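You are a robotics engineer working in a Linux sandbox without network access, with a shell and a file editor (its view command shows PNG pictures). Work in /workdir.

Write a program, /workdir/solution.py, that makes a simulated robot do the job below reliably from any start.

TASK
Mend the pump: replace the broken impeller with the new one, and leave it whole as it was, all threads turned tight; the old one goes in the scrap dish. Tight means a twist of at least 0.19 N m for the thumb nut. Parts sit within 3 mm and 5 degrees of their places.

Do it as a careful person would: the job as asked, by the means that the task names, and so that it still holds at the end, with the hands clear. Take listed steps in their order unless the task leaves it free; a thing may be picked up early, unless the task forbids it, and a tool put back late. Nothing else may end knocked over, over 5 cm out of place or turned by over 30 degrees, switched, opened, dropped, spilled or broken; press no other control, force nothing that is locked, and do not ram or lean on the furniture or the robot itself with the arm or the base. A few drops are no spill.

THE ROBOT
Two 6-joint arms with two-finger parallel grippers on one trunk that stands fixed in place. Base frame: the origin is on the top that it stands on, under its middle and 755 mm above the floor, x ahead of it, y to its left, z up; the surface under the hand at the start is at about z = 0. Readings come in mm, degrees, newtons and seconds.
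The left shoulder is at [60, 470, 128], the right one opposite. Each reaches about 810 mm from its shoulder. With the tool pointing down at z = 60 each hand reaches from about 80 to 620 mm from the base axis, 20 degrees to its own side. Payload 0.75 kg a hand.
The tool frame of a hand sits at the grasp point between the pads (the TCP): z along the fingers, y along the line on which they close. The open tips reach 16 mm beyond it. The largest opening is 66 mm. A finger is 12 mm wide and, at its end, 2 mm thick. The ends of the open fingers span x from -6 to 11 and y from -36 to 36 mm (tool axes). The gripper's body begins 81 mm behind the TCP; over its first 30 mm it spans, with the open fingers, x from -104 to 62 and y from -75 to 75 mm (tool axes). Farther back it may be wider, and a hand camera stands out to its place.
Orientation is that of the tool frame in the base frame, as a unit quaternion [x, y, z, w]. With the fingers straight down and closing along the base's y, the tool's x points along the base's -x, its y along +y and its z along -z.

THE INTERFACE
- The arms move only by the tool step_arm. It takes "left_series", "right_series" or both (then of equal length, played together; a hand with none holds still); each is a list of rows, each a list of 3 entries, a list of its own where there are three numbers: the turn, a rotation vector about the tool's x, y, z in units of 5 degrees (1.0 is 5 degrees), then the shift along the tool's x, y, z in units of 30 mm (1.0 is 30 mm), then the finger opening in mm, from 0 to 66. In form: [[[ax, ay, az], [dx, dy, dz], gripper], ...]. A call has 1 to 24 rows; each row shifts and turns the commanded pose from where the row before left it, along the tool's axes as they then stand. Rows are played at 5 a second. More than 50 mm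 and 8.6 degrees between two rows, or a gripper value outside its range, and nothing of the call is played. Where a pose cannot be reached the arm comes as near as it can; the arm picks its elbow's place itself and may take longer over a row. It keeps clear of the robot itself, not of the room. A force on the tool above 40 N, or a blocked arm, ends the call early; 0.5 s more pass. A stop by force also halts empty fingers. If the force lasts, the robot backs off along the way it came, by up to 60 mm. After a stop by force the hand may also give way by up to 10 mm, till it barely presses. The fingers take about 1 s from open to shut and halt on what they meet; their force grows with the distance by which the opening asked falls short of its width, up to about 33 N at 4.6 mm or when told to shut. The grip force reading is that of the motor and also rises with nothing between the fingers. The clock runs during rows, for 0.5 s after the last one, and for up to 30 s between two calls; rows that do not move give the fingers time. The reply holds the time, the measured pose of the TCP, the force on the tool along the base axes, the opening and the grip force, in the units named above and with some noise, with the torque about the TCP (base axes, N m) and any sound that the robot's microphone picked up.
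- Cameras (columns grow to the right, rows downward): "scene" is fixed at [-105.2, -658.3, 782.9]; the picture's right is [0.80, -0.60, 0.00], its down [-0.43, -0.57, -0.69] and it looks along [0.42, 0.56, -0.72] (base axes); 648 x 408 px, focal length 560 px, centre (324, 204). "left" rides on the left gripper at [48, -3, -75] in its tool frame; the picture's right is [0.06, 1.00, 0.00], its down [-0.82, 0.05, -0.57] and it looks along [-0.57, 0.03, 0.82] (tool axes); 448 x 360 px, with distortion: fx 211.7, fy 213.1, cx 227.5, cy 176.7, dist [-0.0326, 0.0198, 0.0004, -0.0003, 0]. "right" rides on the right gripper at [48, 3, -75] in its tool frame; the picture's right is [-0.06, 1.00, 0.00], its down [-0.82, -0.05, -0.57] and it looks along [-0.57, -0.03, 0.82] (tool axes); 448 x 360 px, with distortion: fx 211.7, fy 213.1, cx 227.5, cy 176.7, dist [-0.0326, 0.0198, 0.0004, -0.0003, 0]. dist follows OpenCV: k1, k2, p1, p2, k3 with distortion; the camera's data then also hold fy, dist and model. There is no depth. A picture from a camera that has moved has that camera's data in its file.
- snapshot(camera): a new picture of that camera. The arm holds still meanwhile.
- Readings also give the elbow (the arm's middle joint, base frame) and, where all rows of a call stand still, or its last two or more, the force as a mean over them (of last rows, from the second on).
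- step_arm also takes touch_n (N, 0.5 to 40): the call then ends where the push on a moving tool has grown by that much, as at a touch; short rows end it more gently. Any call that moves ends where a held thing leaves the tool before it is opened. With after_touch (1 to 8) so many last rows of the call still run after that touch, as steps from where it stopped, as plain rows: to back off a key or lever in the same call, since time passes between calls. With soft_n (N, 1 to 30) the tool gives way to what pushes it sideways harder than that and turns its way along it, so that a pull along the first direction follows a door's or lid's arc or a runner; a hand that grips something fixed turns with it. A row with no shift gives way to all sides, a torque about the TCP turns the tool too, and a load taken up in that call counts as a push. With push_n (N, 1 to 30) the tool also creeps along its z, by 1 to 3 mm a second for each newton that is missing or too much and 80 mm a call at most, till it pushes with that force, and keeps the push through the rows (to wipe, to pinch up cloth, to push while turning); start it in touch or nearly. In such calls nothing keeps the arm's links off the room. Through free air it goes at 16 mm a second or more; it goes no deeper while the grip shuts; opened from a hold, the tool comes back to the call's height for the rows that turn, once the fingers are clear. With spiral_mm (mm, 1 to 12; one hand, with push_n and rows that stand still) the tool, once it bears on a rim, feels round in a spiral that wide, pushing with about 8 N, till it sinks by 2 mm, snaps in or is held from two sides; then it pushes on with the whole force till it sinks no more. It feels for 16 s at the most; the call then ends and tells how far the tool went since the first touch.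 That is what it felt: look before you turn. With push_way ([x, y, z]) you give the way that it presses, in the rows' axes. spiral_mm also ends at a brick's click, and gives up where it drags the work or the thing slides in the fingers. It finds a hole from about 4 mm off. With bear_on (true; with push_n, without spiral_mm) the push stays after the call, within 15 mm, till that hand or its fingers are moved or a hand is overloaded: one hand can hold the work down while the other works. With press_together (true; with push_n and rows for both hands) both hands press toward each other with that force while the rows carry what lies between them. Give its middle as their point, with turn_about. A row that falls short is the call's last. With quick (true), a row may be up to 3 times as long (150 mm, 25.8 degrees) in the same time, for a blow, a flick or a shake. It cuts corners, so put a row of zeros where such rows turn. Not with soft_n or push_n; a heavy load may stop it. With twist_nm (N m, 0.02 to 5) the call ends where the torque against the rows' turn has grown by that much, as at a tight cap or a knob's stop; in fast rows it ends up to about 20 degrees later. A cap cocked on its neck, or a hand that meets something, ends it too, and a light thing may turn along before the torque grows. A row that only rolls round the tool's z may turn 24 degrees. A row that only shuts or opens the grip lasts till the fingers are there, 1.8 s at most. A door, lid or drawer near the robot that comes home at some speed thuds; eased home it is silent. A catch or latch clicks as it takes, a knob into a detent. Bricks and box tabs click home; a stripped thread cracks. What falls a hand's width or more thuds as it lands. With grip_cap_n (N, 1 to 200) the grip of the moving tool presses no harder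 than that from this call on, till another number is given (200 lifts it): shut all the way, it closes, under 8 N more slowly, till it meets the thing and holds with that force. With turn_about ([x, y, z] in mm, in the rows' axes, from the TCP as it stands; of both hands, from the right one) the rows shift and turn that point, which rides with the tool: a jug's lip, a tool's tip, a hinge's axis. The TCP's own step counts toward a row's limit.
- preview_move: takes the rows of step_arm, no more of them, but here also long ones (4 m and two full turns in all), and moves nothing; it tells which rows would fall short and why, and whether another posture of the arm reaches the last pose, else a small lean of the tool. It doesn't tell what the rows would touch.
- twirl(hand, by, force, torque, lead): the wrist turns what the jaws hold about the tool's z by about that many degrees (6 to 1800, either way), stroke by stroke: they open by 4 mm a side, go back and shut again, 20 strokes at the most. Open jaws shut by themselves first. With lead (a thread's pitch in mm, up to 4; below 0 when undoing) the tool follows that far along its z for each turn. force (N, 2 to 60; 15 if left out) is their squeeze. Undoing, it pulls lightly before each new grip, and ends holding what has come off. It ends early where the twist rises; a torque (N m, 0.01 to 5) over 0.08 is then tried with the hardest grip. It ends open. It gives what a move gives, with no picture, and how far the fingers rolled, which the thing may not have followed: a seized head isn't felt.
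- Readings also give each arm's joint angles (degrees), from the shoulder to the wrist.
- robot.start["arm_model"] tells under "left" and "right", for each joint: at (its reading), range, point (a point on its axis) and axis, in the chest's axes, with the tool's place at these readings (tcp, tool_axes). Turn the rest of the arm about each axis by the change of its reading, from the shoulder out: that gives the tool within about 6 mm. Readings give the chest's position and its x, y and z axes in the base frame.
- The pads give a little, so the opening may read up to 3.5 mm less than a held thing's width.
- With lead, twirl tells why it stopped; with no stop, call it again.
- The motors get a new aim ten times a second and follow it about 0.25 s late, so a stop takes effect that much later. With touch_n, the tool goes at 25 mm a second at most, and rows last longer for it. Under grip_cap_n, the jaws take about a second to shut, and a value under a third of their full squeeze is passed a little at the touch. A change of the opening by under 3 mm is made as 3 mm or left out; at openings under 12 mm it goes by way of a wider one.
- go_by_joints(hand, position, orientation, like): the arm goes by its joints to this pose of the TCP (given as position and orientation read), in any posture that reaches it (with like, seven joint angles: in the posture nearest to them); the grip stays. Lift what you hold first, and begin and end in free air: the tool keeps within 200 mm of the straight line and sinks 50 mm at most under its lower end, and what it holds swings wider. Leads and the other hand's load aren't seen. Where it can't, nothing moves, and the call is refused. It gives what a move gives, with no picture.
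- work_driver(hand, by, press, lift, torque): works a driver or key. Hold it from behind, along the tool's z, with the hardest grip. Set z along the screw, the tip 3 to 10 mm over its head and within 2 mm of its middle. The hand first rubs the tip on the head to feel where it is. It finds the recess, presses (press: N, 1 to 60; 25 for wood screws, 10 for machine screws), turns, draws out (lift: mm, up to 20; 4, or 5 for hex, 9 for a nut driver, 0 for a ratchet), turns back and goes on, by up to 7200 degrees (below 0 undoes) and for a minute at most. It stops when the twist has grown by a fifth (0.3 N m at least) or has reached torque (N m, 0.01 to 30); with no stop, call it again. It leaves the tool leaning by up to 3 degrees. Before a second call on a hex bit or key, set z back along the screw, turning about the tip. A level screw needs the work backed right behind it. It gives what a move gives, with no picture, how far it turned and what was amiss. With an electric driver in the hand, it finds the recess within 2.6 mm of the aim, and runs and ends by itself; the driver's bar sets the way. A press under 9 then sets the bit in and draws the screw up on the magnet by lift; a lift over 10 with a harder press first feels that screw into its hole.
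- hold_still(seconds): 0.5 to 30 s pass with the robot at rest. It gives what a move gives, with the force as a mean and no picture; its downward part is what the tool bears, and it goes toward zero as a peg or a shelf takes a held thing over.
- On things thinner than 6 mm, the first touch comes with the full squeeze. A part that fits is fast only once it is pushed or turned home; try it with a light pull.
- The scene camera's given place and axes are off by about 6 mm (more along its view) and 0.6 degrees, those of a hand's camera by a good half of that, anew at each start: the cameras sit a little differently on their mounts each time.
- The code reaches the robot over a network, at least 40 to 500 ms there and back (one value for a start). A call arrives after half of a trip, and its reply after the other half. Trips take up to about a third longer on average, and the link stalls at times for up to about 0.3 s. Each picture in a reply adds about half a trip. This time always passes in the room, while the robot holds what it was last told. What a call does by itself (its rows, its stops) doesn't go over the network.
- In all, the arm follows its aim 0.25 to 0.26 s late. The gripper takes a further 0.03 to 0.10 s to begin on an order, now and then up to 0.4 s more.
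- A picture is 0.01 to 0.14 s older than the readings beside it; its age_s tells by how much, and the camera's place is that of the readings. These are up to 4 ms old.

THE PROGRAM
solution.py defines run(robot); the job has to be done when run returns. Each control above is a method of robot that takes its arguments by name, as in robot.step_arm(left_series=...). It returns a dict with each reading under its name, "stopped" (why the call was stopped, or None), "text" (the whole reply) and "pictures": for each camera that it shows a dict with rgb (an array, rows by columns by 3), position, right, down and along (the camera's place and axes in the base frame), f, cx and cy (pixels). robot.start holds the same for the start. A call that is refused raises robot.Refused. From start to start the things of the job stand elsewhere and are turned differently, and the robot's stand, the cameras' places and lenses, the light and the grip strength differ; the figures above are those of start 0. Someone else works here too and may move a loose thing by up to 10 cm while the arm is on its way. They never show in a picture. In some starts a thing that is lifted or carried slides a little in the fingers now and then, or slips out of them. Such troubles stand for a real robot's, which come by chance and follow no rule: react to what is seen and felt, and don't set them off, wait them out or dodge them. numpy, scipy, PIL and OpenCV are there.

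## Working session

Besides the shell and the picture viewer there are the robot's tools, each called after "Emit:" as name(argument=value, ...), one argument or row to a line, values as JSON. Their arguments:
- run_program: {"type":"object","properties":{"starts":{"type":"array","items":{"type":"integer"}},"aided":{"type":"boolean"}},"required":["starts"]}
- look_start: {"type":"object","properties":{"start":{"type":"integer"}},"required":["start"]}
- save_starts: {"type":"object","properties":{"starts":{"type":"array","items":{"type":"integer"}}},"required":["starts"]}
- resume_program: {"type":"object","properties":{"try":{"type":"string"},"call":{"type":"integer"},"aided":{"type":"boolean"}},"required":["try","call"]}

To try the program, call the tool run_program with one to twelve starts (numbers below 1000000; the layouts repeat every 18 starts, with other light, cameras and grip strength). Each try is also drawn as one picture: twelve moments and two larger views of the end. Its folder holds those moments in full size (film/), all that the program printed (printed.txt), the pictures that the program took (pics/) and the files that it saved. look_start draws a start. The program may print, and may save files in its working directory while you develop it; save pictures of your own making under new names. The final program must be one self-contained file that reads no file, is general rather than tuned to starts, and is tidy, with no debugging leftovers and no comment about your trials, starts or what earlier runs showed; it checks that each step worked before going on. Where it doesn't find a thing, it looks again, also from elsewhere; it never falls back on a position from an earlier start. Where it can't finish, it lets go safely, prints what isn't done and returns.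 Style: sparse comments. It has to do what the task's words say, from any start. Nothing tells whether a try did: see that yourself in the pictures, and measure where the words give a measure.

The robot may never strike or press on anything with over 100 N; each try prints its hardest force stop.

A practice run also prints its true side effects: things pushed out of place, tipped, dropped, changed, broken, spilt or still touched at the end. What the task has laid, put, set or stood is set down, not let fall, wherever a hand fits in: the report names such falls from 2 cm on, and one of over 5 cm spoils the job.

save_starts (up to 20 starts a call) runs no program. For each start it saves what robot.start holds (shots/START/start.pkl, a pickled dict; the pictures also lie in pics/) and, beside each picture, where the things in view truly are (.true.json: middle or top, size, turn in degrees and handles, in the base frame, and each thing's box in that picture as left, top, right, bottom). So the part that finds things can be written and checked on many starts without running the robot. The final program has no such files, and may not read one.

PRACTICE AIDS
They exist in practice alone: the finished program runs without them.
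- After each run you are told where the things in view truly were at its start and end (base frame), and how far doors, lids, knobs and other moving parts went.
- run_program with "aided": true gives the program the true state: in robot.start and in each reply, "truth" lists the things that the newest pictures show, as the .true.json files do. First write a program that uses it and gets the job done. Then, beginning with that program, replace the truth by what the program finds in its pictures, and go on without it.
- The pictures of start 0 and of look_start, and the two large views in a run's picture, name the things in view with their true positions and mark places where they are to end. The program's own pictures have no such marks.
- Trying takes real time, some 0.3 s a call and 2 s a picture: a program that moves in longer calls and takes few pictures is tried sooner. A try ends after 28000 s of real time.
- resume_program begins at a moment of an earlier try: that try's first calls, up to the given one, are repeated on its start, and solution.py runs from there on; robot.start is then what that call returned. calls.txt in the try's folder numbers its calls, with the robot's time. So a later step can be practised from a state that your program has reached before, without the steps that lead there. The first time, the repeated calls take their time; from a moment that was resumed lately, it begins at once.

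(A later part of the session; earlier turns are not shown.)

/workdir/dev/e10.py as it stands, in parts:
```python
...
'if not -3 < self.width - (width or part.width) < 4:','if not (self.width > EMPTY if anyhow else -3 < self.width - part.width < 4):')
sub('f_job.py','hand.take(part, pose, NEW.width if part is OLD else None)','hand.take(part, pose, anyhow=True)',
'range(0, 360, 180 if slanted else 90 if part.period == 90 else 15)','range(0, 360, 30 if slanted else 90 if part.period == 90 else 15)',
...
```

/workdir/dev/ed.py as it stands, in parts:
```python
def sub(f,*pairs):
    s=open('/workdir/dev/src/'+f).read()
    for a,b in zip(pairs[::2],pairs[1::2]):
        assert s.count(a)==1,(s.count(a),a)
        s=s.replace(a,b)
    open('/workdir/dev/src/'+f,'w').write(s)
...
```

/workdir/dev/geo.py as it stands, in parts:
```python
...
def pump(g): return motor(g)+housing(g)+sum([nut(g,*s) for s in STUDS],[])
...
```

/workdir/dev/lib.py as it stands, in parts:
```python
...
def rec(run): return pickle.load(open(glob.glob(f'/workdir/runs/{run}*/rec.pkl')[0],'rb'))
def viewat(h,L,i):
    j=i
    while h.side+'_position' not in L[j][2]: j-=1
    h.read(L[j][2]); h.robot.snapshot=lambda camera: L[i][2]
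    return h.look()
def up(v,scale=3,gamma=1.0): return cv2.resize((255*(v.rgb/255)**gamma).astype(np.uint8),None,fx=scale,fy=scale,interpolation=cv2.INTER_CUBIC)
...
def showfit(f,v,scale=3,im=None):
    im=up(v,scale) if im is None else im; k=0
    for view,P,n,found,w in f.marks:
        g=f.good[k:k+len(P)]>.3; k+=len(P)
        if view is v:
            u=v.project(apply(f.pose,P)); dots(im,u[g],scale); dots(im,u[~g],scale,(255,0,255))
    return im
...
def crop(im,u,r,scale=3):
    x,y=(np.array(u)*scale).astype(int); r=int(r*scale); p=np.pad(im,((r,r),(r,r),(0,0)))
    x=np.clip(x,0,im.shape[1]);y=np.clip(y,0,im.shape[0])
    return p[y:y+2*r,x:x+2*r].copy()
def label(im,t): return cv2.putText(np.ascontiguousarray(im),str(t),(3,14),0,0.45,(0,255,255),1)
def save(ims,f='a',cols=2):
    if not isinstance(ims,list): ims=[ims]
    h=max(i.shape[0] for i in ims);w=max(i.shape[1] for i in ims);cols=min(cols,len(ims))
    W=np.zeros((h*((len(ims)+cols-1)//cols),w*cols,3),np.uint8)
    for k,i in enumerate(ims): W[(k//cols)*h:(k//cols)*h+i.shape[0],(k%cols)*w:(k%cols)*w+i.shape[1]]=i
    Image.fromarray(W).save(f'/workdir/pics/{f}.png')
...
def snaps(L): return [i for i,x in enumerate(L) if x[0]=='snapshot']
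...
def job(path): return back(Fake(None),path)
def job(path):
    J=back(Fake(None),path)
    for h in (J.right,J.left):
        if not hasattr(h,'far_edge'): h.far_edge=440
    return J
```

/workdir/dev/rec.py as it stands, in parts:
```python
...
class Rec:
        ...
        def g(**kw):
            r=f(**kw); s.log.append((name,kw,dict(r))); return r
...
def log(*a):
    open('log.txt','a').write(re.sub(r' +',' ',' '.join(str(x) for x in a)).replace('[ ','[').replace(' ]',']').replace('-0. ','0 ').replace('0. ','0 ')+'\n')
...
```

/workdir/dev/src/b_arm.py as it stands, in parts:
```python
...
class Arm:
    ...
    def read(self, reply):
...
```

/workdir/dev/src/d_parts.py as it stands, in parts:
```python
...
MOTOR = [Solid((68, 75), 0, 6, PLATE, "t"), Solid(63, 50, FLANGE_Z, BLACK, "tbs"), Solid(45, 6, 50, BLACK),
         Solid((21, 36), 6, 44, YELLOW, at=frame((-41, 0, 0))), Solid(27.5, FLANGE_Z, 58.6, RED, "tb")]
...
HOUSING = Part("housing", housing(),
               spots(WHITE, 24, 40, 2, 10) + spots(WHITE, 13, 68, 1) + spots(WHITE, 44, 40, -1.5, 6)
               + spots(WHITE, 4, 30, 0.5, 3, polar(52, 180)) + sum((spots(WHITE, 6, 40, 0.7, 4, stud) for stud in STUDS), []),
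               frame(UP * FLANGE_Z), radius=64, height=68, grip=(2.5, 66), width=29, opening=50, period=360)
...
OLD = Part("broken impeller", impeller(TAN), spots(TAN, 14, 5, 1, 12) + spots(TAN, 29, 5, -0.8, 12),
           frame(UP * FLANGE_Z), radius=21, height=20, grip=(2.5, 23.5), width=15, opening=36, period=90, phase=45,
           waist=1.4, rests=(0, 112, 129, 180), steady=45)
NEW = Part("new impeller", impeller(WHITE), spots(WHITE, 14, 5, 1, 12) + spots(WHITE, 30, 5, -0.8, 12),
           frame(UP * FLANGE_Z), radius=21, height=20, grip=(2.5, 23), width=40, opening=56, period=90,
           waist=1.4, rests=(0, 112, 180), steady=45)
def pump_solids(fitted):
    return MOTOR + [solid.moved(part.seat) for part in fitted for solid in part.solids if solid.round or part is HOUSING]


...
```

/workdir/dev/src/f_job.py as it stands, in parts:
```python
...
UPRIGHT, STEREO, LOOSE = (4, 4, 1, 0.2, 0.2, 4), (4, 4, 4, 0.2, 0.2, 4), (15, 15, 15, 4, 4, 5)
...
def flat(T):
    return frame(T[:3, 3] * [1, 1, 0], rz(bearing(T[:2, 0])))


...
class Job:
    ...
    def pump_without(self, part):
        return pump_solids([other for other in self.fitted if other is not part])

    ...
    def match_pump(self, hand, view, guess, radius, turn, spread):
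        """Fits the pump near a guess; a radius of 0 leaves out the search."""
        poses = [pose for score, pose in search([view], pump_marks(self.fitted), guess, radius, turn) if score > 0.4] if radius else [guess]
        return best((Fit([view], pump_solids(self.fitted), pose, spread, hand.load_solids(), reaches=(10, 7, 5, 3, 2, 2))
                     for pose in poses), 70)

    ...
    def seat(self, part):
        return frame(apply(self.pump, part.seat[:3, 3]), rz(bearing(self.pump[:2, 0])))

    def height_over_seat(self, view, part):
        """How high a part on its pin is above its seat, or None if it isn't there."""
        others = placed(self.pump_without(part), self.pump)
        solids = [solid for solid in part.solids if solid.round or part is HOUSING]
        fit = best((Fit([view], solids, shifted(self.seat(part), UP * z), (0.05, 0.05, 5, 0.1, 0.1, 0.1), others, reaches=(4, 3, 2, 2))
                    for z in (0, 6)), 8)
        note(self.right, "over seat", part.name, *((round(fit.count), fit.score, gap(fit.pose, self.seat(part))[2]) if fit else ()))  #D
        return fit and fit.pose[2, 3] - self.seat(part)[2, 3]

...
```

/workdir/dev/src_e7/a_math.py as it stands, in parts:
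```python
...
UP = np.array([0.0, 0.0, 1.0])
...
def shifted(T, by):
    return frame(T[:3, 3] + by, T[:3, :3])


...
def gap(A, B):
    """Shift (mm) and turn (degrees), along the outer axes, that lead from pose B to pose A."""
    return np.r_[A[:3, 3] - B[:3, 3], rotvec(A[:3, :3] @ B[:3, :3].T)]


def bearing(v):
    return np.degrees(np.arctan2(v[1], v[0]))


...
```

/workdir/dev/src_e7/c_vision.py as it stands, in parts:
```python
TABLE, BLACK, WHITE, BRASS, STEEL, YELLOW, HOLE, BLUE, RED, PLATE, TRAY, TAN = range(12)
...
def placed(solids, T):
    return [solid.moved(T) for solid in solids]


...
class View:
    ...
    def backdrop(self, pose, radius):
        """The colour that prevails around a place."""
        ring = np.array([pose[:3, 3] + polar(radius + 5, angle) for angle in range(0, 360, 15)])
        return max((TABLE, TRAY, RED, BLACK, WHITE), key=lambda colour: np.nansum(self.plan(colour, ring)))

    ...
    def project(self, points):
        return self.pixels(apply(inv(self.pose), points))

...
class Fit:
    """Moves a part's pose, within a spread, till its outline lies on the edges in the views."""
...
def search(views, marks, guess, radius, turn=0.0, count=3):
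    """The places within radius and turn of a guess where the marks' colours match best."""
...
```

```bash
cd /workdir; grep -n "over seat broken" runs/023_*/log.txt runs/026_*/log.txt | cut -c6-110 | sed 's/log.txt//; s/r over seat broken impeller//'
```

```text
023_start100/:77:347 570  65 0.84 0.04 |Fz -7 Tz -0.03 w 65.7
023_start101/:83:399 629  62 0.81 -0.01 |Fz -6 Tz -0.02 w 66.1
023_start102/:106:458 909  47 0.57 0.14 |Fz -6 Tz -0.05 w 66.0
023_start103/:76:336 650  56 0.72 0.42 |Fz -5 Tz -0.02 w 66.0
023_start104/:76:324 553  59 0.75 0.31 |Fz -6 Tz -0.06 w 66.0
023_start105/:79:344 613  63 0.83 0.43 |Fz -8 Tz -0.04 w 66.0
023_start106/:78:337 659  62 0.78 0.3 |Fz -6 Tz -0.05 w 66.0
023_start107/:76:331 658  |Fz -5 Tz -0.05 w 66.0
023_start107/:78:334 663  25 0.52 9.23 |Fz -7 Tz 0.01 w 66.0
023_start108/:103:437 838  64 0.84 0.04 |Fz -5 Tz -0.03 w 65.9
023_start109/:77:350 663  61 0.79 0.48 |Fz -5 Tz 0.0 w 65.8
023_start110/:83:345 621  60 0.76 0.51 |Fz -5 Tz -0.08 w 65.9
023_start111/:76:324 549  60 0.78 0.25 |Fz -5 Tz -0.01 w 65.5
026_start112/:97:349 713  62 0.79 0.6 |Fz -5 Tz -0.03 w 66.0
026_start113/:124:475 786  56 0.71 0.06 |Fz -7 Tz -0.05 w 65.9
026_start114/:130:483 812  28 0.62 8.81 |Fz -5 Tz -0.05 w 65.9
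026_start115/:108:418 785  43 0.71 8.08 |Fz -6 Tz -0.05 w 66.0
026_start116/:104:407 676  55 0.72 0.12 |Fz -5 Tz -0.03 w 65.7
026_start117/:146:531 946  |Fz -7 Tz -0.05 w 65.9
026_start117/:148:534 950  |Fz -5 Tz -0.06 w 65.9
026_start117/:150:537 957  |Fz -6 Tz 0.06 w 65.9
026_start119/:111:389 616  |Fz -6 Tz 0.02 w 66.0
026_start119/:113:392 619  |Fz -6 Tz -0.05 w 66.0
026_start119/:115:395 626  36 0.54 0.72 |Fz -0 Tz 0.02 w 66.0
026_start120/:160:576 1163  |Fz -6 Tz -0.02 w 66.1
026_start120/:162:579 1167  57 0.74 0.5 |Fz -6 Tz -0.01 w 66.1
026_start121/:124:485 851  37 0.6 8.31 |Fz -5 Tz -0.02 w 65.8
026_start122/:178:634 984  56 0.71 -0.19 |Fz -6 Tz -0.04 w 66.0
026_start123/:116:444 795  |Fz -8 Tz 0.02 w 66.0
026_start123/:118:447 799  |Fz -7 Tz 0.0 w 66.0
026_start123/:120:450 806  |Fz -4 Tz 0.02 w 66.0
```

```bash
cd /workdir/dev; cat > t52.py <<'E'
from lib import *
ims=[]
for run,i in (('026_start117',531),('026_start123',444),('023_start107',331),('026_start114',483),('026_start119',389),('023_start100',347)):
    L=rec(run); J=job(run+'/7'); h=J.right
    v=viewat(h,L,i); f=J.match_pump(h,v,flat(J.pump),0,0,UPRIGHT); J.pump=f.pose
    others=placed(J.pump_without(OLD),J.pump); solids=[s for s in OLD.solids if s.round]
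    F=[Fit([v],solids,shifted(J.seat(OLD),UP*z),(0.05,0.05,5,0.1,0.1,0.1),others,reaches=(4,3,2,2)) for z in (0,6)]
    print(run,[(round(f.count),round(f.score,2),round(gap(f.pose,J.seat(OLD))[2],1)) for f in F])
    u=v.project(J.seat(OLD)[:3,3])
    ims.append(label(crop(showfit(F[0],v,4),u,50,4),run))
save(ims,cols=3)
E
python3 t52.py
```

```text
026_start117 [(17, 0.37, 9.9), (17, 0.38, 10.3)]
026_start123 [(21, 0.45, 10.5), (18, 0.43, 11.7)]
023_start107 [(20, 0.45, 9.4), (19, 0.44, 9.6)]
026_start114 [(11, 0.34, -1.9), (28, 0.62, 8.8)]
026_start119 [(3, 0.29, -2.8), (20, 0.49, 10.2)]
023_start100 [(65, 0.84, 0.0), (24, 0.53, 9.4)]
```

View /workdir/pics/a.png

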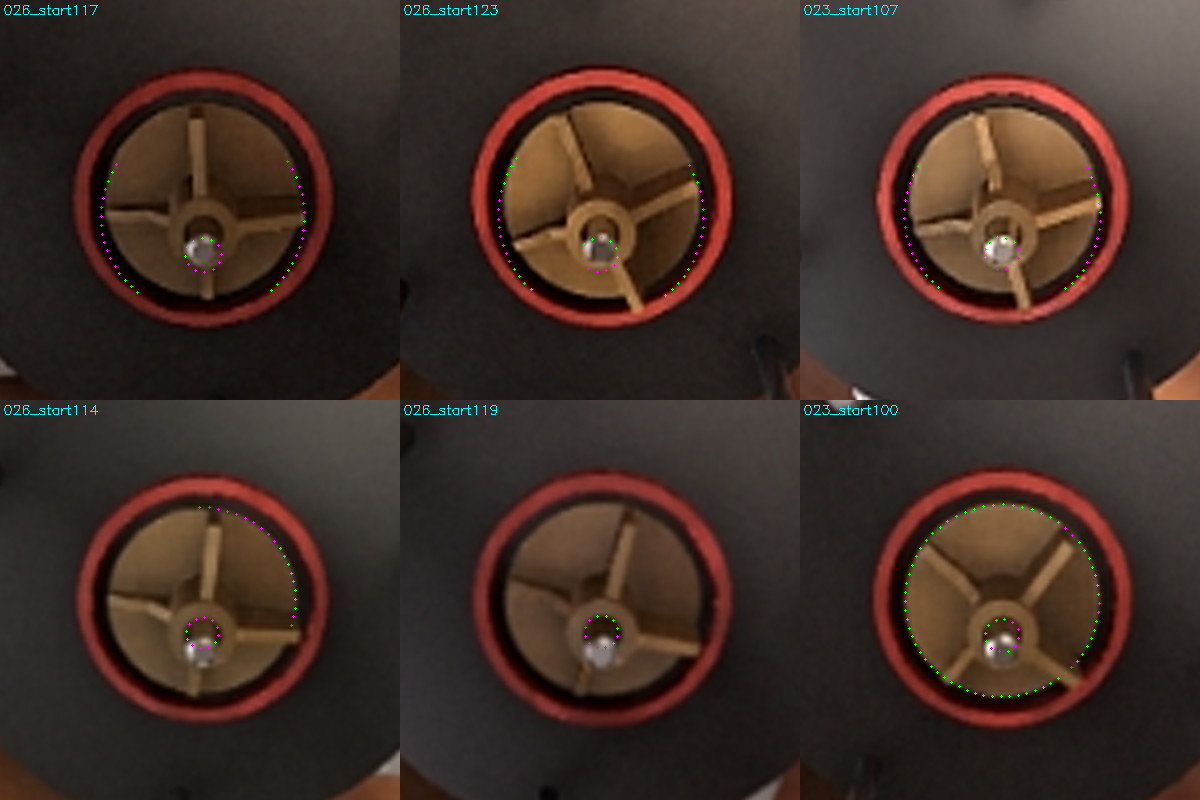

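```bash
cd /workdir/dev; cp -r src src_e10; cat > t52.py <<'E'
from lib import *
import re
for lg in sorted(glob.glob('/workdir/runs/02[36]_*/log.txt')):
    run=lg.split('/')[-2]; out=[]; L=None
    for name,part,c in (('broken',OLD,7),('new',NEW,9)):
        m=re.search(r'^(\d+) \d+ r over seat '+name,open(lg).read(),re.M)
        if not m: continue
        L=L or rec(run); J=job(run+f'/{c}'); h=J.right; h.load=None
        if part not in J.fitted: J.fitted.append(part)
        v=viewat(h,L,int(m[1])); f=J.match_pump(h,v,flat(J.pump),30,10,UPRIGHT)
        if f is None: continue
        J.pump=f.pose
        others=placed([s for s in J.pump_without(part) if s.colour!=RED],J.pump); solids=[s for s in part.solids if s.round]
        F=[Fit([v],solids,shifted(J.seat(part),UP*z),(0.05,0.05,5,0.1,0.1,0.1),others,reaches=(4,3,2,2)) for z in (0,6)]
        out+=[(round(f.count),round(f.score,2),round(gap(f.pose,J.seat(part))[2],1)) for f in F]
    print(run,out)
E
python3 t52.py
```

```text
023_start100 [(49, 0.83, 0.2), (49, 0.83, 0.3), (48, 0.8, 0.8), (48, 0.8, 0.8)]
023_start101 [(44, 0.76, 0.3), (44, 0.76, 0.4), (46, 0.79, 1.0), (46, 0.79, 1.0)]
023_start102 [(49, 0.8, 0.1), (49, 0.8, 0.2), (51, 0.82, 0.8), (51, 0.82, 0.8)]
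023_start103 [(40, 0.67, 0.6), (40, 0.67, 0.7), (46, 0.79, 1.1), (46, 0.79, 1.1)]
023_start104 [(47, 0.8, 0.4), (47, 0.8, 0.4), (49, 0.84, 0.6), (49, 0.84, 0.7)]
023_start105 [(29, 0.51, 0.9), (23, 0.39, 8.3), (44, 0.76, 0.5), (44, 0.76, 0.6)]
023_start106 [(43, 0.74, 0.6), (42, 0.73, 0.6), (45, 0.78, 1.5), (45, 0.78, 1.6)]
023_start107 [(45, 0.78, -0.1), (23, 0.4, 6.3), (47, 0.81, 0.7), (47, 0.81, 0.7)]
023_start108 [(46, 0.81, 0.4), (30, 0.51, 6.9), (46, 0.8, 1.4), (46, 0.79, 1.5)]
023_start109 [(35, 0.61, 0.8), (28, 0.47, 7.9), (48, 0.79, 1.7), (47, 0.78, 1.8)]
023_start110 [(40, 0.67, 0.8), (30, 0.49, 7.9), (48, 0.81, 0.4), (48, 0.81, 0.5)]
023_start111 [(42, 0.72, 0.6), (41, 0.71, 0.7), (46, 0.79, 1.2), (46, 0.79, 1.2)]
026_start112 [(35, 0.59, 1.1), (31, 0.51, 7.8), (45, 0.78, 1.5), (45, 0.78, 1.6)]
026_start113 [(46, 0.77, 0.2), (46, 0.77, 0.3), (19, 0.3, 8.7), (23, 0.36, 15.0)]
026_start114 [(42, 0.73, 0.1), (42, 0.74, 0.1), (47, 0.82, 0.9), (47, 0.82, 0.9)]
026_start115 [(38, 0.63, 0.7), (38, 0.63, 0.8), (43, 0.74, 1.9), (44, 0.75, 1.9)]
026_start116 [(33, 0.57, 0.5), (28, 0.46, 8.0), (45, 0.77, 0.9), (45, 0.77, 0.9)]
026_start117 [(50, 0.84, -0.4), (50, 0.84, -0.4), (46, 0.78, 0.5), (46, 0.78, 0.6)]
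026_start118 []
026_start119 [(46, 0.77, -0.3), (46, 0.77, -0.2), (47, 0.8, 0.7), (47, 0.8, 0.7)]
026_start120 [(37, 0.66, 0.1), (25, 0.43, 8.3), (47, 0.84, 1.1), (47, 0.84, 1.2)]
026_start121 [(34, 0.56, 0.6), (34, 0.56, 0.7), (48, 0.79, 2.3), (48, 0.79, 2.4)]
026_start122 [(50, 0.82, -0.1), (49, 0.8, -0.1), (47, 0.78, 0.8), (47, 0.78, 0.9)]
026_start123 [(50, 0.84, 0.4), (50, 0.84, 0.4), (48, 0.81, 0.8), (48, 0.81, 0.9)]
```

```bash
cd /workdir; sed -n '209,260p' runs/026_start122/log.txt | cut -c1-200; echo; sed -n '120,150p' runs/026_start123/log.txt | cut -c1-220
```

```text
=== CHECKPOINT 10 call 742 time 1165.4 fit the shaft cap
749 1180 r recognised shaft cap 0.97 [0 0.] 42:0/-17 31:180/163 28:90/-75 at [401.1 -454.2 -1.] cap 405 -457 7 -126 0 |Fz 6 Tz 0.0 w 66.0
749 1180 r found shaft cap 81 0.96 [-0.29 0.12 0.38 0.] [400.84 -454.12 -0.61] |Fz 6 Tz 0.0 w 66.0
753 1187 r take shaft cap [3.23 0.06 18.14] |Fz 5 Tz -0.02 w 14.8
756 1194 r pump 294 0.95 [-0.04 -0.23 -0.04 0.06 0.01 0.01] |Fz -6 Tz 0.03 w 14.8
756 1194 r in hand shaft cap 23 0.85 [-0.5 1.1 0 0 0 -0.] 26 0.93 [-0.3 1.3 -0.3 0.2 0.1 -0.] |Fz -6 Tz 0.03 w 14.8
760 1200 r dipped shaft cap [0 0.] [0.12 0.06 -7.36 -0.29 0.32] |Fz 3 Tz 0.0 w 14.8
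761 1202 r pushed 10 [-0.04 0.07 -0.66] True |Fz 13 Tz -0.04 w 14.8
761 1202 r pushed 16 [-0.04 0.07 -0.66] True |Fz 13 Tz -0.04 w 14.8
761 1202 r pushed 22 [-0.04 0.07 -0.66] True |Fz 13 Tz -0.04 w 14.8
767 1208 r pump 408 0.9 [0.28 -0.07 0.11 -0.06 0 -0.03] |Fz 1 Tz 0.03 w 65.8
767 1208 r over seat shaft cap 33 1.0 0.7 |Fz 1 Tz 0.03 w 65.8
=== CHECKPOINT 11 call 767 time 1208.5 fit the housing
772 1218 r found housing 97 1.0 [0.16 -0.01 -0.79 -6.2] [291.61 -524.95 0.11] |Fz -6 Tz 0.01 w 65.8
777 1226 r take housing [1.88 0.36 65.39] |Fz 1 Tz -0.02 w 29.0
781 1234 r pump 137 0.75 [-0.45 0.08 -0.08 0.04 0.04 0.06] |Fz -10 Tz -0.01 w 29.0
781 1234 r in hand housing 118 0.39 [-0.7 1.2 0 0 0.2 1.5] 106 0.35 [-0.7 1.6 0.6 -0.3 0.4 1.7] |Fz -10 Tz -0.01 w 29.0
786 1242 r dipped housing [0 0.] [0.71 0.22 1.87 0.52 -0.48] |Fz 13 Tz -0.04 w 29.0
787 1255 r STOP stopped in row 6 (right hand): it sank and bears again, or is held from two sides; the com |Fz 4 Tz 0.07 w 28.8
787 1255 r spiral -33.39 right joints allow a turn about the tool's z of: [150.0, -190.0] | the right tool went since the first touch: [3.4, 1.8, -35.1] | stopped in row 6 (right hand): it sank and be
790 1260 r sunk 3 [2.24 3.89 2.59 1.18 -0.8 -0.31] |Fz 16 Tz -0.15 w 28.8
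806 1276 r TROUBLE the pump can't be found |Fz 7 Tz -0.02 w 65.8
818 1289 r TROUBLE the pump can't be found |Fz 7 Tz 0.01 w 65.8
830 1303 r TROUBLE the pump can't be found |Fz 6 Tz 0.01 w 65.8
842 1317 r TROUBLE the pump can't be found |Fz 6 Tz 0.02 w 65.8
GAVE UP fit the housing

450 806 r over seat broken impeller |Fz -4 Tz 0.02 w 66.0
450 806 r TROUBLE the broken impeller isn't on the pump |Fz -4 Tz 0.02 w 66.0
456 821 r recognised broken impeller 0.0 [-30 -30.] 0:0/0 0:180/180 0:112/0 at [327.1 -139.6 -2.] imp 275 110 16 -90 0; imp 378 -106 66 -111 0 |Fz 7 Tz 0.01 w 66.0
464 839 r sweep 0.97 [366. -99. 56.] 0.60 [366. -99. 76.] 0.35 [380 -105. 56.] 0.34 [382. -99. 76.] 0.30 [378. -89. 56.] |Fz -8 Tz -0.04 w 66.0
469 852 r recognised broken impeller 0.99 [2. 2.] 126:0/70 58:180/-100 41:129/150 at [368.1 -98.6 56.] imp 275 110 16 -90 0; imp 378 -106 66 -111 0 |Fz 7 Tz 0.0 w 66.0
469 852 r found broken impeller 86 0.47 [0.08 -0.1 10.51 1.07] [368.17 -98.66 66.52] |Fz 7 Tz 0.0 w 66.0
476 868 r take broken impeller [2.18 0.04 23.82] |Fz 0 Tz -0.04 w 15.5
481 879 r TROUBLE the broken impeller was DROPPED |Fz 4 Tz -0.05 w 0.0
482 879 r LOST [247.5 -301.55 190.21] mot 377 -106 52 -111 0; imp 275 110 16 -90 0; hou 297 -516 34 -120 0; cap 376 -300 7 -63 0; nut 385 -351 8 -112 0; nut 349 -402 8 150 0; nut 405 -433 8 -128 0; imp 224 -303 14 55 0 |
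488 889 r recognised broken impeller 0.89 [-24. 4.] 117:0/145 22:180/-55 0:129/-90 at [218. -297.2 4.] imp 275 110 16 -90 0; imp 224 -303 14 55 0 |Fz -0 Tz -0.09 w 66.0
488 889 r found broken impeller 130 0.88 [0.4 -0.22 0.68 0.81] [218.45 -297.46 4.69] |Fz -0 Tz -0.09 w 66.0
488 889 r plans 4 118.99 |Fz -0 Tz -0.09 w 66.0
488 889 r pinch broken impeller 0.09 [220.44 -294.58 25.15] axis [0 0 -1.] [47.56 -6.89 141.09 -2.99 45.3 -4.02] |Fz -0 Tz -0.09 w 66.0
495 904 r seen 141.13 [0 0 -0.7] |Fz -2 Tz 0.08 w 66.0
497 908 r at [0.81 0.46 0.13 -0.08 -0.25 -0.16] |Fz 8 Tz -0.09 w 56.0
498 910 r take broken impeller [4.37 0.48 20.59] |Fz 12 Tz -0.09 w 40.5
500 915 r lay broken impeller 0 0.1 lean 0 heading 120 [375. -610 0.] 11.57 120 |Fz -10 Tz 0.03 w 40.5
506 928 r sunk 3 [1.56 -1.05 0.28 -0.09 -0.13 -0.28] |Fz 18 Tz -0.26 w 40.5
516 945 r recognised broken impeller 0.95 [0 0.] 129:0/30 11:180/180 5:112/120 at [375. -610 2.] imp 275 110 16 -90 0; imp 376 -618 10 119 0 |Fz 7 Tz 0.0 w 66.0
516 945 r found broken impeller 142 0.82 [0.33 -0.4 -0.42 -0.03] [375.33 -610.4 1.59] |Fz 7 Tz 0.0 w 66.0
524 963 r take broken impeller [2.6 0.26 22.57] |Fz 0 Tz -0.05 w 16.8
532 981 r dish [-2.82 -1.49] |Fz -5 Tz 0.06 w 14.8
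534 985 r in hand broken impeller 21 0.31 [1.2 -0.2 0 0 0 -0.5] 31 0.47 [3. 0.4 -0.7 0.7 3.1 -0.] |Fz 6 Tz -0.09 w 14.8
536 990 r sunk 0 [3.68 4.17 6.09 1.12 -0.94 0.21] |Fz 29 Tz 0.02 w 14.2
544 1005 r dish [9.54 6.82] |Fz 4 Tz -0.03 w 66.0
550 1017 r recognised broken impeller 0.91 [2. 2.] 144:0/87 20:180/-33 7:129/-60 at [251.7 -296.2 4.] imp 275 110 16 -90 0; imp 258 -302 14 176 0 |Fz -8 Tz 0.02 w 66.0
550 1017 r found broken impeller 153 0.9 [-0.09 -0.28 0.89 -0.59] [251.56 -296.49 4.9] |Fz -8 Tz 0.02 w 66.0
=== CHECKPOINT 8 call 550 time 1016.6 bring the new impeller within reach
550 778 l relay [200 65. 6.] |Fz -8 Tz -0.04 w 65.8
558 1036 l recognised new impeller 0.98 [-2. 0.] 136:0/0 22:180/-130 6:112/90 at [270 109.1 7.] imp 275 110 16 -90 0; imp 258 -302 14 176 0 |Fz -3 Tz 0.08 w 65.8
558 1036 l found new impeller 155 0.93 [-0.02 0.03 -0.52 0.] [269.98 109.17 6.49] |Fz -3 Tz 0.08 w 65.8
```

```bash
cd /workdir/dev; python3 - <<'E'
from ed import *
sub('f_job.py','''others = placed(self.pump_without(part), self.pump)
        solids''','''others = placed([solid for solid in self.pump_without(part) if solid.colour != RED], self.pump)
        solids''')
E
cat > t53.py <<'E'
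from lib import *
run='026_start122'; L=rec(run); J=job(run+'/11'); h=J.right
S=[i for i in snaps(L) if 767<i<800]; print(S)
ims=[]
for i in S[:6]:
    v=viewat(h,L,i); ims.append(label(up(v,1.3),i))
    print(i,[(t['name'][-7:],np.round(t['centre']).tolist(),round(t['yaw'],1),t['tilt']) for t in L[i][2]['truth'] if 'hous' in t['name'] or 'motor' in t['name']])
save(ims,cols=3)
print(bearing(J.lying[HOUSING][:2,0]),bearing(J.pump[:2,0]))
E
python3 t53.py; grep -h "found housing" ../runs/02[36]*/log.txt | cut -c10-80;  grep -h "in hand housing" ../runs/02[36]*/log.txt | awk 'NR%2==0' | cut -c25-130
```

```text
[769, 772, 781, 796, 798]
769 [('p motor', [359.0, -98.0, 52.0], -61.0, 0), ('housing', [294.0, -526.0, 34.0], -123.0, 0)]
772 [('p motor', [359.0, -98.0, 52.0], -61.0, 0), ('housing', [294.0, -526.0, 34.0], -123.0, 0)]
781 [('p motor', [359.0, -98.0, 52.0], -61.0, 0), ('housing', [308.0, -40.0, 161.0], -54.0, 0)]
796 [('p motor', [359.0, -98.0, 52.0], -61.0, 0), ('housing', [361.0, -91.0, 94.0], -52.0, 2)]
798 [('p motor', [359.0, -98.0, 52.0], -61.0, 0), ('housing', [361.0, -91.0, 94.0], -52.0, 2)]
-33.453679896263594 29.46770073832288
 found housing 480 0.96 [-0.05 0.1 -0.25 -0.07] [400.32 -480.66 1.05] |
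 found housing 463 0.94 [0 -0.06 -0.15 0.02] [395.53 -529.56 1.78] |Fz 
r found housing 525 0.97 [-0.11 0.13 0.17 0.02] [400.46 -510.7 1.78] |F
 found housing 474 0.95 [0.1 0.11 0.07 0.02] [391.2 -564.47 0.71] |Fz 1
 found housing 462 0.96 [0.14 -0.36 -0.45 -0.] [402.28 -514.89 1.29] |F
 found housing 486 0.97 [0.02 -0.04 -0.1 -0.01] [293.94 -521.62 -0.27] 
 found housing 455 0.94 [0.02 -0.21 -0.36 -0.07] [290.52 -556.18 0.69] 
r found housing 460 0.94 [0.04 -0.15 -0.31 -0.03] [294.19 -530.48 -0.16
 found housing 467 0.93 [0.31 -0.39 -0.89 -0.02] [404.91 -480.51 2.47] 
 found housing 477 0.94 [-0.14 -0.26 -0.33 -0.08] [284.45 -571.72 -0.74
 found housing 465 0.96 [-0.05 -0.21 -0.46 -0.03] [259.46 -595.24 -0.59
 found housing 461 0.92 [0.16 -0.24 -0.3 -0.05] [295.68 -519.84 0.61] |
r found housing 475 0.98 [-0.17 -0.19 -0.37 0.02] [391.38 -565.79 -1.41
r found housing 446 0.9 [0.19 -0.09 -0.23 0.08] [392.53 -566.44 1.06] |
 found housing 476 0.96 [0.13 -0.01 -0.13 0.] [399.72 -509.88 0.78] |Fz
r found housing 492 0.98 [-0.07 0.14 -0.02 0.02] [391.16 -540.69 1.43] 
 found housing 493 0.97 [-0.04 0.12 0.11 -0.01] [395.1 -544.74 1.74] |F
r found housing 474 0.96 [0.18 -0.01 -0.1 -0.02] [305.96 -508.87 1.85] 
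r found housing 493 0.97 [0.1 0.02 -0.04 0.03] [392.28 -561.58 0.42] |F
r found housing 502 0.98 [-0.15 0.11 -0.2 -0.01] [399.72 -567.91 0.51] 
r found housing 97 1.0 [0.16 -0.01 -0.79 -6.2] [291.61 -524.95 0.11] |F
r found housing 492 0.96 [0.02 -0.2 -0.26 0.02] [296.46 -510.33 0.92] |
r found housing 500 0.98 [-0.06 -0.16 -0.45 0.04] [317.39 -531.23 1.07]
g 173 0.57 [0 0.4 -0.1 0.2 0 -0.3] 170 0.56 [-0.1 0.4 -1. 0.2 -0.3 -0.3] |Fz -8 Tz 0.06 w 29.1
g 233 0.77 [-1.2 0.8 -0.2 0 -0.3 -0.3] 237 0.78 [-1.2 0.9 -0.9 -0.1 -0.5 -0.3] |Fz -9 Tz -0.02 w 29.2
ng 228 0.69 [0.3 -0.2 -0.1 0 0.1 0.] 219 0.67 [0.3 0 -0.7 -0.3 0 0.] |Fz -8 Tz 0.01 w 29.1
g 153 0.51 [0.7 0.1 0.3 -0.1 -0.3 -0.5] 208 0.69 [0.5 0.2 1.5 -0.2 0.2 -0.4] |Fz -10 Tz 0.0 w 29.0
g 274 0.91 [0.1 -0.3 -0.2 0 0.3 -0.3] 272 0.9 [0.1 -0.3 -0.6 0 0.1 -0.3] |Fz 1 Tz -0.09 w 29.1
g 303 0.94 [1.2 0.4 -0.2 0 0.3 0.3] 294 0.92 [1.2 0.5 -0.5 0 0.3 0.3] |Fz 7 Tz -0.01 w 29.0
g 276 0.91 [1.1 0.3 -0.1 -0.1 0.1 0.3] 275 0.9 [1.2 0.5 -0.4 -0.5 0.1 0.2] |Fz 6 Tz -0.08 w 29.1
g 269 0.89 [0.9 -0.4 -0.2 0 0.3 0.2] 273 0.9 [0.9 -0.4 -0.5 -0.1 0.2 0.2] |Fz -2 Tz -0.05 w 29.2
g 289 0.9 [0 0.6 0 0 0 0.] 288 0.9 [0 0.6 0 0 0 0.] |Fz 3 Tz -0.05 w 29.2
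g 262 0.8 [0.2 0.8 -0.3 0 0.4 0.1] 284 0.86 [0.3 0.7 -1. 0.1 0.2 0.] |Fz -3 Tz -0.02 w 29.1
g 216 0.7 [0.3 0.8 -0.3 0 0.5 -0.2] 283 0.91 [0.4 0.7 -1.7 0.1 0.2 -0.2] |Fz -3 Tz 0.02 w 29.1
g 296 0.93 [0.1 0.4 0 0 0.2 0.3] 297 0.93 [0.1 0.4 0 0.1 0.3 0.4] |Fz 4 Tz -0.05 w 29.1
g 229 0.71 [-0.1 -0.8 0.3 0 -0.4 0.2] 284 0.89 [0 -0.8 1.6 -0.1 0.2 0.2] |Fz -2 Tz 0.06 w 29.2
g 159 0.5 [0 -0.8 -0.3 0 0.9 0.2] 301 0.93 [-0.1 -0.9 -3.6 0 -0.2 0.2] |Fz -2 Tz 0.01 w 29.1
g 270 0.85 [-0.1 0.9 -0.3 0.1 0.5 0.1] 281 0.89 [-0.1 0.9 -0.9 0.1 0.3 0.] |Fz -2 Tz 0.03 w 29.1
g 216 0.67 [0.2 0.2 -0.3 0 0.5 0.2] 272 0.85 [0.1 0.3 -1.7 -0.1 0.1 0.2] |Fz -2 Tz 0.01 w 29.2
g 268 0.84 [0.5 0.6 0.4 0 -0.3 0.] 295 0.93 [0.6 0.6 1.3 0.1 0.2 0.] |Fz 5 Tz -0.08 w 29.2
g 197 0.63 [-0.6 1.2 0.1 -0.1 -0.3 -0.2] 206 0.66 [-0.7 1.4 0.2 -0.4 -0.3 -0.2] |Fz -9 Tz -0.02 w 29.1
ng 195 0.66 [-0.2 -0.3 -0.1 -0.1 -0.2 -0.] 204 0.68 [-0.3 -0.1 -0.3 -0.6 -0.3 -0.1] |Fz -9 Tz -0.01 w 29.2
ng 217 0.7 [0.1 0 -0.3 0 0.1 0.6] 223 0.71 [0.1 0.2 -0.9 -0.2 -0.1 0.4] |Fz -6 Tz 0.04 w 29.1
ng 118 0.39 [-0.7 1.2 0 0 0.2 1.5] 106 0.35 [-0.7 1.6 0.6 -0.3 0.4 1.7] |Fz -10 Tz -0.01 w 29.0
ng 197 0.63 [-0.1 0 -0.3 0.1 0.1 0.2] 224 0.71 [-0.1 0 -1.3 0.1 -0.1 0.2] |Fz -5 Tz 0.0 w 29.0
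```

View /workdir/pics/a.png

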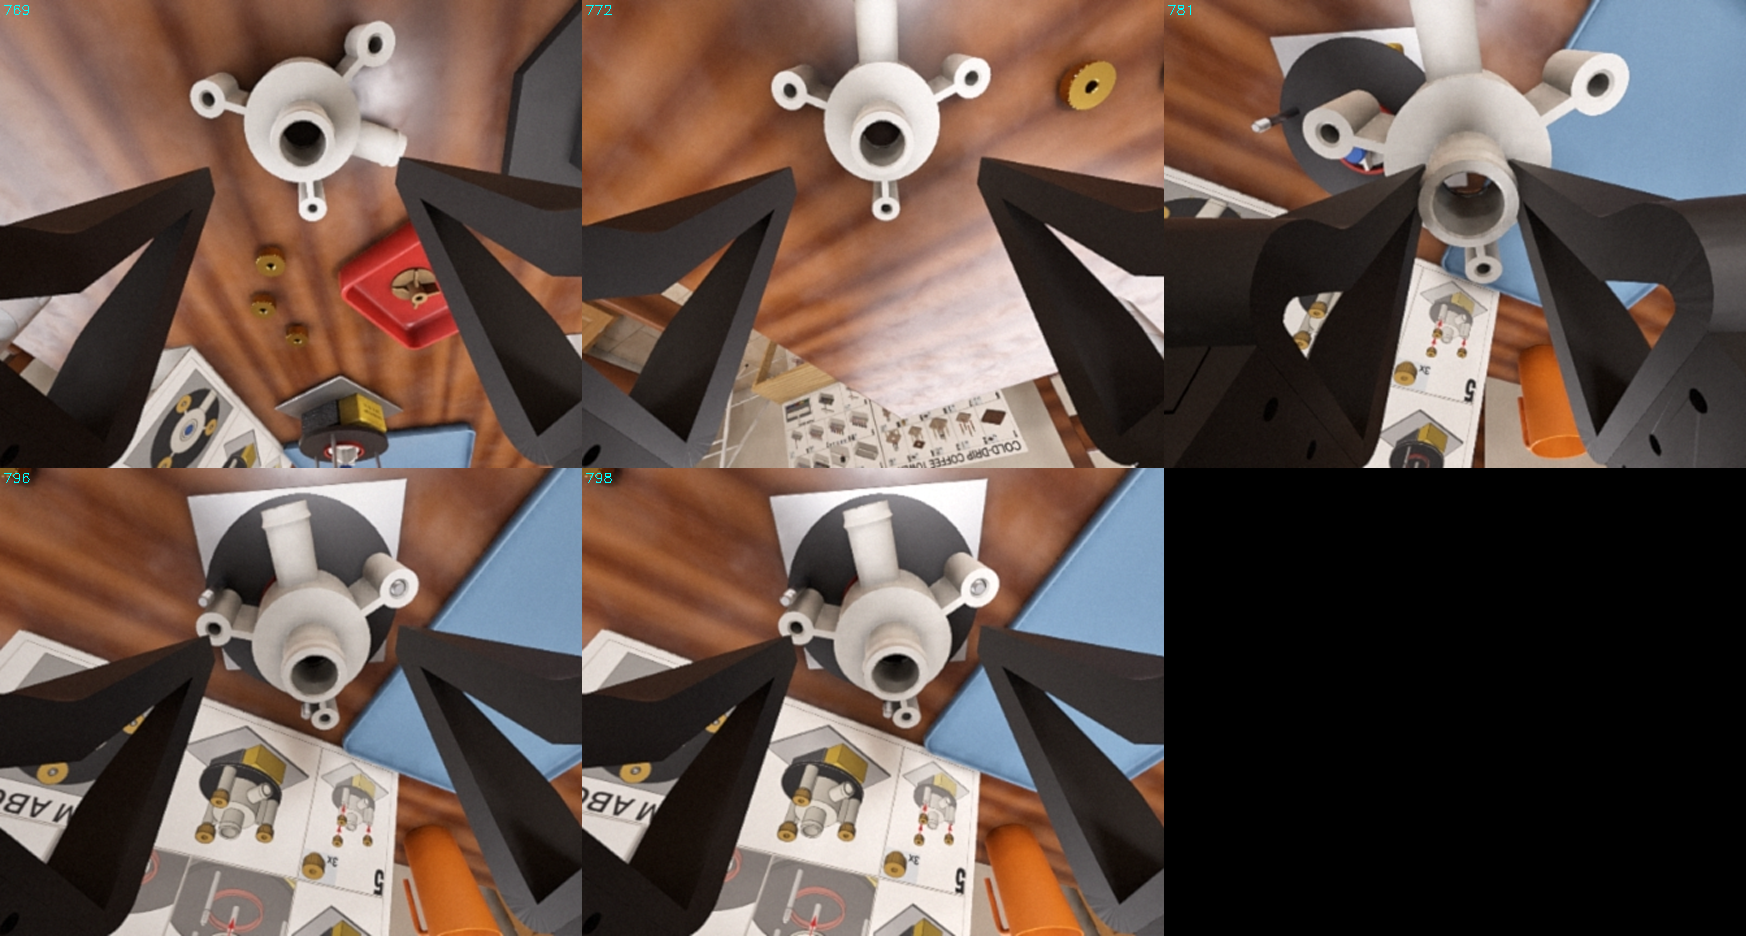

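```bash
cd /workdir/dev; cat > t53.py <<'E'
from lib import *
run='026_start122'; L=rec(run); J=job(run+'/11'); h=J.right
v=viewat(h,L,769); print('backdrop',v.backdrop(J.lying[HOUSING],64),WHITE)
J.fitted.append(HOUSING)
for i in (796,798,800,802,804):
    if L[i][0]!='snapshot': continue
    v=viewat(h,L,i)
    f=Fit([v],MOTOR,flat(J.pump),UPRIGHT,placed(HOUSING.solids,J.seat(HOUSING)),reaches=(10,7,5,3,2,2)); g=Fit([v],pump_solids(J.fitted),flat(J.pump),UPRIGHT,reaches=(10,7,5,3,2,2))
    print(i,f.count,f.score,gap(f.pose,J.pump),g.count,g.score,J.height_over_seat(v,HOUSING))
E
python3 t53.py; cd ..; grep -n -A32 "DROPPED" runs/026_start113/log.txt | tail -42 | cut -c1-190
```

```text
backdrop 2 2
796 171.71306167248548 0.7805139166931159 [-0.33  0.45 -0.21  0.02 -0.1   0.08] 196.79753207937242 0.40080963763619637 None
798 172.0580733652763 0.7856533030377914 [-0.41  0.3  -0.26  0.02 -0.07  0.08] 193.27173642106166 0.39604864020709357 None
800 160.4395436408089 0.7750702591343425 [-0.42  0.35 -0.02  0.01 -0.02  0.08] 188.0848381921706 0.4142837845642524 None
802 160.13713072454044 0.7662063671030643 [-0.47  0.33 -0.13  0.01 -0.01  0.06] 186.1175422183737 0.4099505335206469 None
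804 136.6078189587297 0.7505924118611522 [-0.37  0.16 -0.28  0.01 -0.    0.19] 159.64402441266276 0.3941827763275624 None
66-249 423 r take thumb nut [-0.13 -4.82 21.56] |Fz 1 Tz 0.06 w 22.1
67-250 425 r park thumb nut [240 -200 0.] |Fz -11 Tz -0.04 w 22.1
68-253 432 r in hand thumb nut 72 0.95 [0.4 -1. -0.2 0 0 0.] 70 0.93 [-0.2 -1.1 0.2 0.3 -2.3 -0.] |Fz -2 Tz -0.06 w 22.1
69-256 437 r sunk 3 [0.81 0.68 0.79 0.27 -0.43 -0.07] |Fz 22 Tz 0.13 w 22.1
70-=== CHECKPOINT 3 call 259 time 441.0 take a thumb nut off
71-262 444 r pump 507 0.96 [0.69 0 0.22 0.06 -0.45 0.21] |Fz -7 Tz -0.07 w 65.9
72-262 444 r over seat thumb nut 67 0.96 0.03 |Fz -7 Tz -0.07 w 65.9
73-273 457 r follow 232 0.88 [-0.48 -0.06 -0.11] [1.6 2.13 23.4] |Fz 2 Tz 0.0 w 34.0
--
146:547 915 r TROUBLE the new impeller was DROPPED |Fz 5 Tz -0.01 w 0.0
147-554 923 r pump 297 0.69 [-0.2 0.4 -0.18 -0.08 0.23 0.11] |Fz 4 Tz 0.03 w 65.9
148-554 923 r over seat new impeller |Fz 4 Tz 0.03 w 65.9
149-556 926 r pump 285 0.72 [-0.47 0.23 0.29 -0.07 -0.1 -0.01] |Fz -7 Tz -0.06 w 65.9
150-556 926 r over seat new impeller |Fz -7 Tz -0.06 w 65.9
151-559 933 r pump 306 0.75 [-0.03 -0.52 -0.2 0.12 -0.03 0.1] |Fz -7 Tz 0.03 w 65.9
152-559 933 r over seat new impeller |Fz -7 Tz 0.03 w 65.9
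153-559 933 r TROUBLE the new impeller isn't on the pump |Fz -7 Tz 0.03 w 65.9
154-565 946 r recognised new impeller 0.0 [-30 -24.] 0:0/0 0:180/180 0:112/0 at [372.6 -155. -2.] imp 365 -154 66 176 180 |Fz 6 Tz 0.08 w 65.7
155-573 961 r sweep 0.58 [421. -41. 0.] 0.52 [376. -164. 76.] 0.48 [490 -137. 0.] 0.46 [403. -200 0.] 0.44 [374. -172. 56.] |Fz -12 Tz -0.09 w 65.9
156-579 980 r recognised new impeller 0.48 [0 0.] -1:112/-90 -1:112/-150 -2:180/-120 at [419.6 -45.7 18.5] imp 365 -154 66 176 180 |Fz 3 Tz -0.01 w 65.9
157-585 999 r recognised -4:112/-90 -6:180/-110 -10:112/135 at [419.6 -45.7 18.5] |Fz 4 Tz 0.05 w 65.9
158-590 1010 r recognised new impeller 0.57 [-6. 2.] 12:0/70 10:180/-160 -2:112/-105 at [375.5 -163. 76.3] imp 365 -154 66 176 180; imp 320 -305 14 -104 0 |Fz -3 Tz 0.06 w 65.9
159-595 1023 r recognised 3:0/70 -16:180/-100 -19:112/105 at [375.5 -163. 74.3] |Fz 6 Tz 0.04 w 65.9
160-600 1039 r recognised new impeller 0.4 [2. 2.] -1:180/-170 -4:112/105 -7:112/-135 at [481.6 -137. 20.] imp 365 -154 66 176 180 |Fz 4 Tz 0.04 w 65.9
161-605 1053 r recognised -6:180/-140 -6:112/165 -10:112/-135 at [481.6 -137. 18.] |Fz 2 Tz -0.06 w 65.9
162-612 1069 r recognised new impeller 0.69 [4. 4.] 10:180/-120 -1:112/135 -4:112/30 at [408.6 -193. 19.] imp 365 -154 66 176 180; imp 320 -305 14 -104 0 |Fz 6 Tz 0.06 w 65.9
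163-617 1084 r recognised 2:180/-170 -2:112/135 -4:112/45 at [404.6 -195. 18.] |Fz 6 Tz 0.07 w 65.9
164-626 1104 r sweep 0.65 [491. -138. 0.] 0.63 [410 -195. 0.] 0.48 [425. -186. 0.] 0.42 [479. -147. 0.] 0.38 [572. -180 0.] |Fz -7 Tz -0.09 w 65.9
165-632 1119 r recognised new impeller 0.24 [0 2.] 0:180/-150 -8:112/105 -8:112/180 at [481.9 -137.6 19.] imp 365 -154 66 176 180 |Fz 4 Tz 0.07 w 65.9
166-637 1132 r recognised -6:180/-140 -8:112/90 -9:112/-135 at [480.9 -135.6 20.] |Fz -3 Tz -0.05 w 65.9
167-643 1148 r recognised new impeller 0.67 [-4. -2.] 10:180/-130 6:112/135 -5:112/30 at [408.9 -191.6 18.] imp 365 -154 66 176 180; imp 320 -305 14 -104 0 |Fz 7 Tz 0.06 w 65.9
168-648 1163 r recognised -3:112/120 -3:180/-160 -5:112/45 at [409.5 -205.7 23.5] |Fz 5 Tz 0.02 w 65.9
169-655 1183 r recognised new impeller 0.62 [-20 -14.] -6:180/-150 -6:112/135 -7:112/45 at [410.9 -189.6 18.] imp 365 -154 66 176 180 |Fz 6 Tz 0.08 w 65.9
170-660 1197 r recognised -12:112/45 -13:180/-130 -14:112/135 at [398.9 -199.5 19.5] |Fz 6 Tz 0.03 w 65.9
171-665 1212 r recognised new impeller 0.31 [12. 12.] 5:112/-135 3:180/-120 -3:112/105 at [491.8 -122.7 23.5] imp 365 -154 66 176 180 |Fz 5 Tz 0.02 w 65.9
172-671 1229 r recognised -7:112/-135 -9:180/180 -9:112/90 at [493.8 -122.7 19.5] |Fz 6 Tz 0.0 w 65.9
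173-671 1229 r TROUBLE the new impeller can't be found |Fz 6 Tz 0.0 w 65.9
174-680 1248 r recognised new impeller 0.0 [-30 -24.] 0:0/0 0:180/180 0:112/0 at [372.6 -155. -2.] imp 365 -154 66 176 180 |Fz 6 Tz 0.04 w 65.9
175-688 1263 r sweep 0.58 [421. -41. 0.] 0.52 [378. -164. 76.] 0.47 [490 -137. 0.] 0.46 [406. -200 0.] 0.42 [374. -172. 56.] |Fz -12 Tz -0.08 w 65.9
176-694 1281 r recognised new impeller 0.48 [0 0.] 2:112/-90 -1:180/-110 -1:112/-150 at [419.6 -45.7 19.5] imp 365 -154 66 176 180 |Fz 3 Tz 0.0 w 65.9
177-700 1300 r recognised -2:112/-90 -6:180/-120 -11:112/-150 at [419.6 -45.7 18.5] |Fz 4 Tz -0.02 w 65.9
178-705 1312 r recognised new impeller 0.5 [-6. 0.] 16:0/60 9:180/-160 5:112/-105 at [375.5 -163. 76.3] imp 365 -154 66 176 180; imp 320 -305 14 -104 0 |Fz -4 Tz 0.04 w 65.9
```

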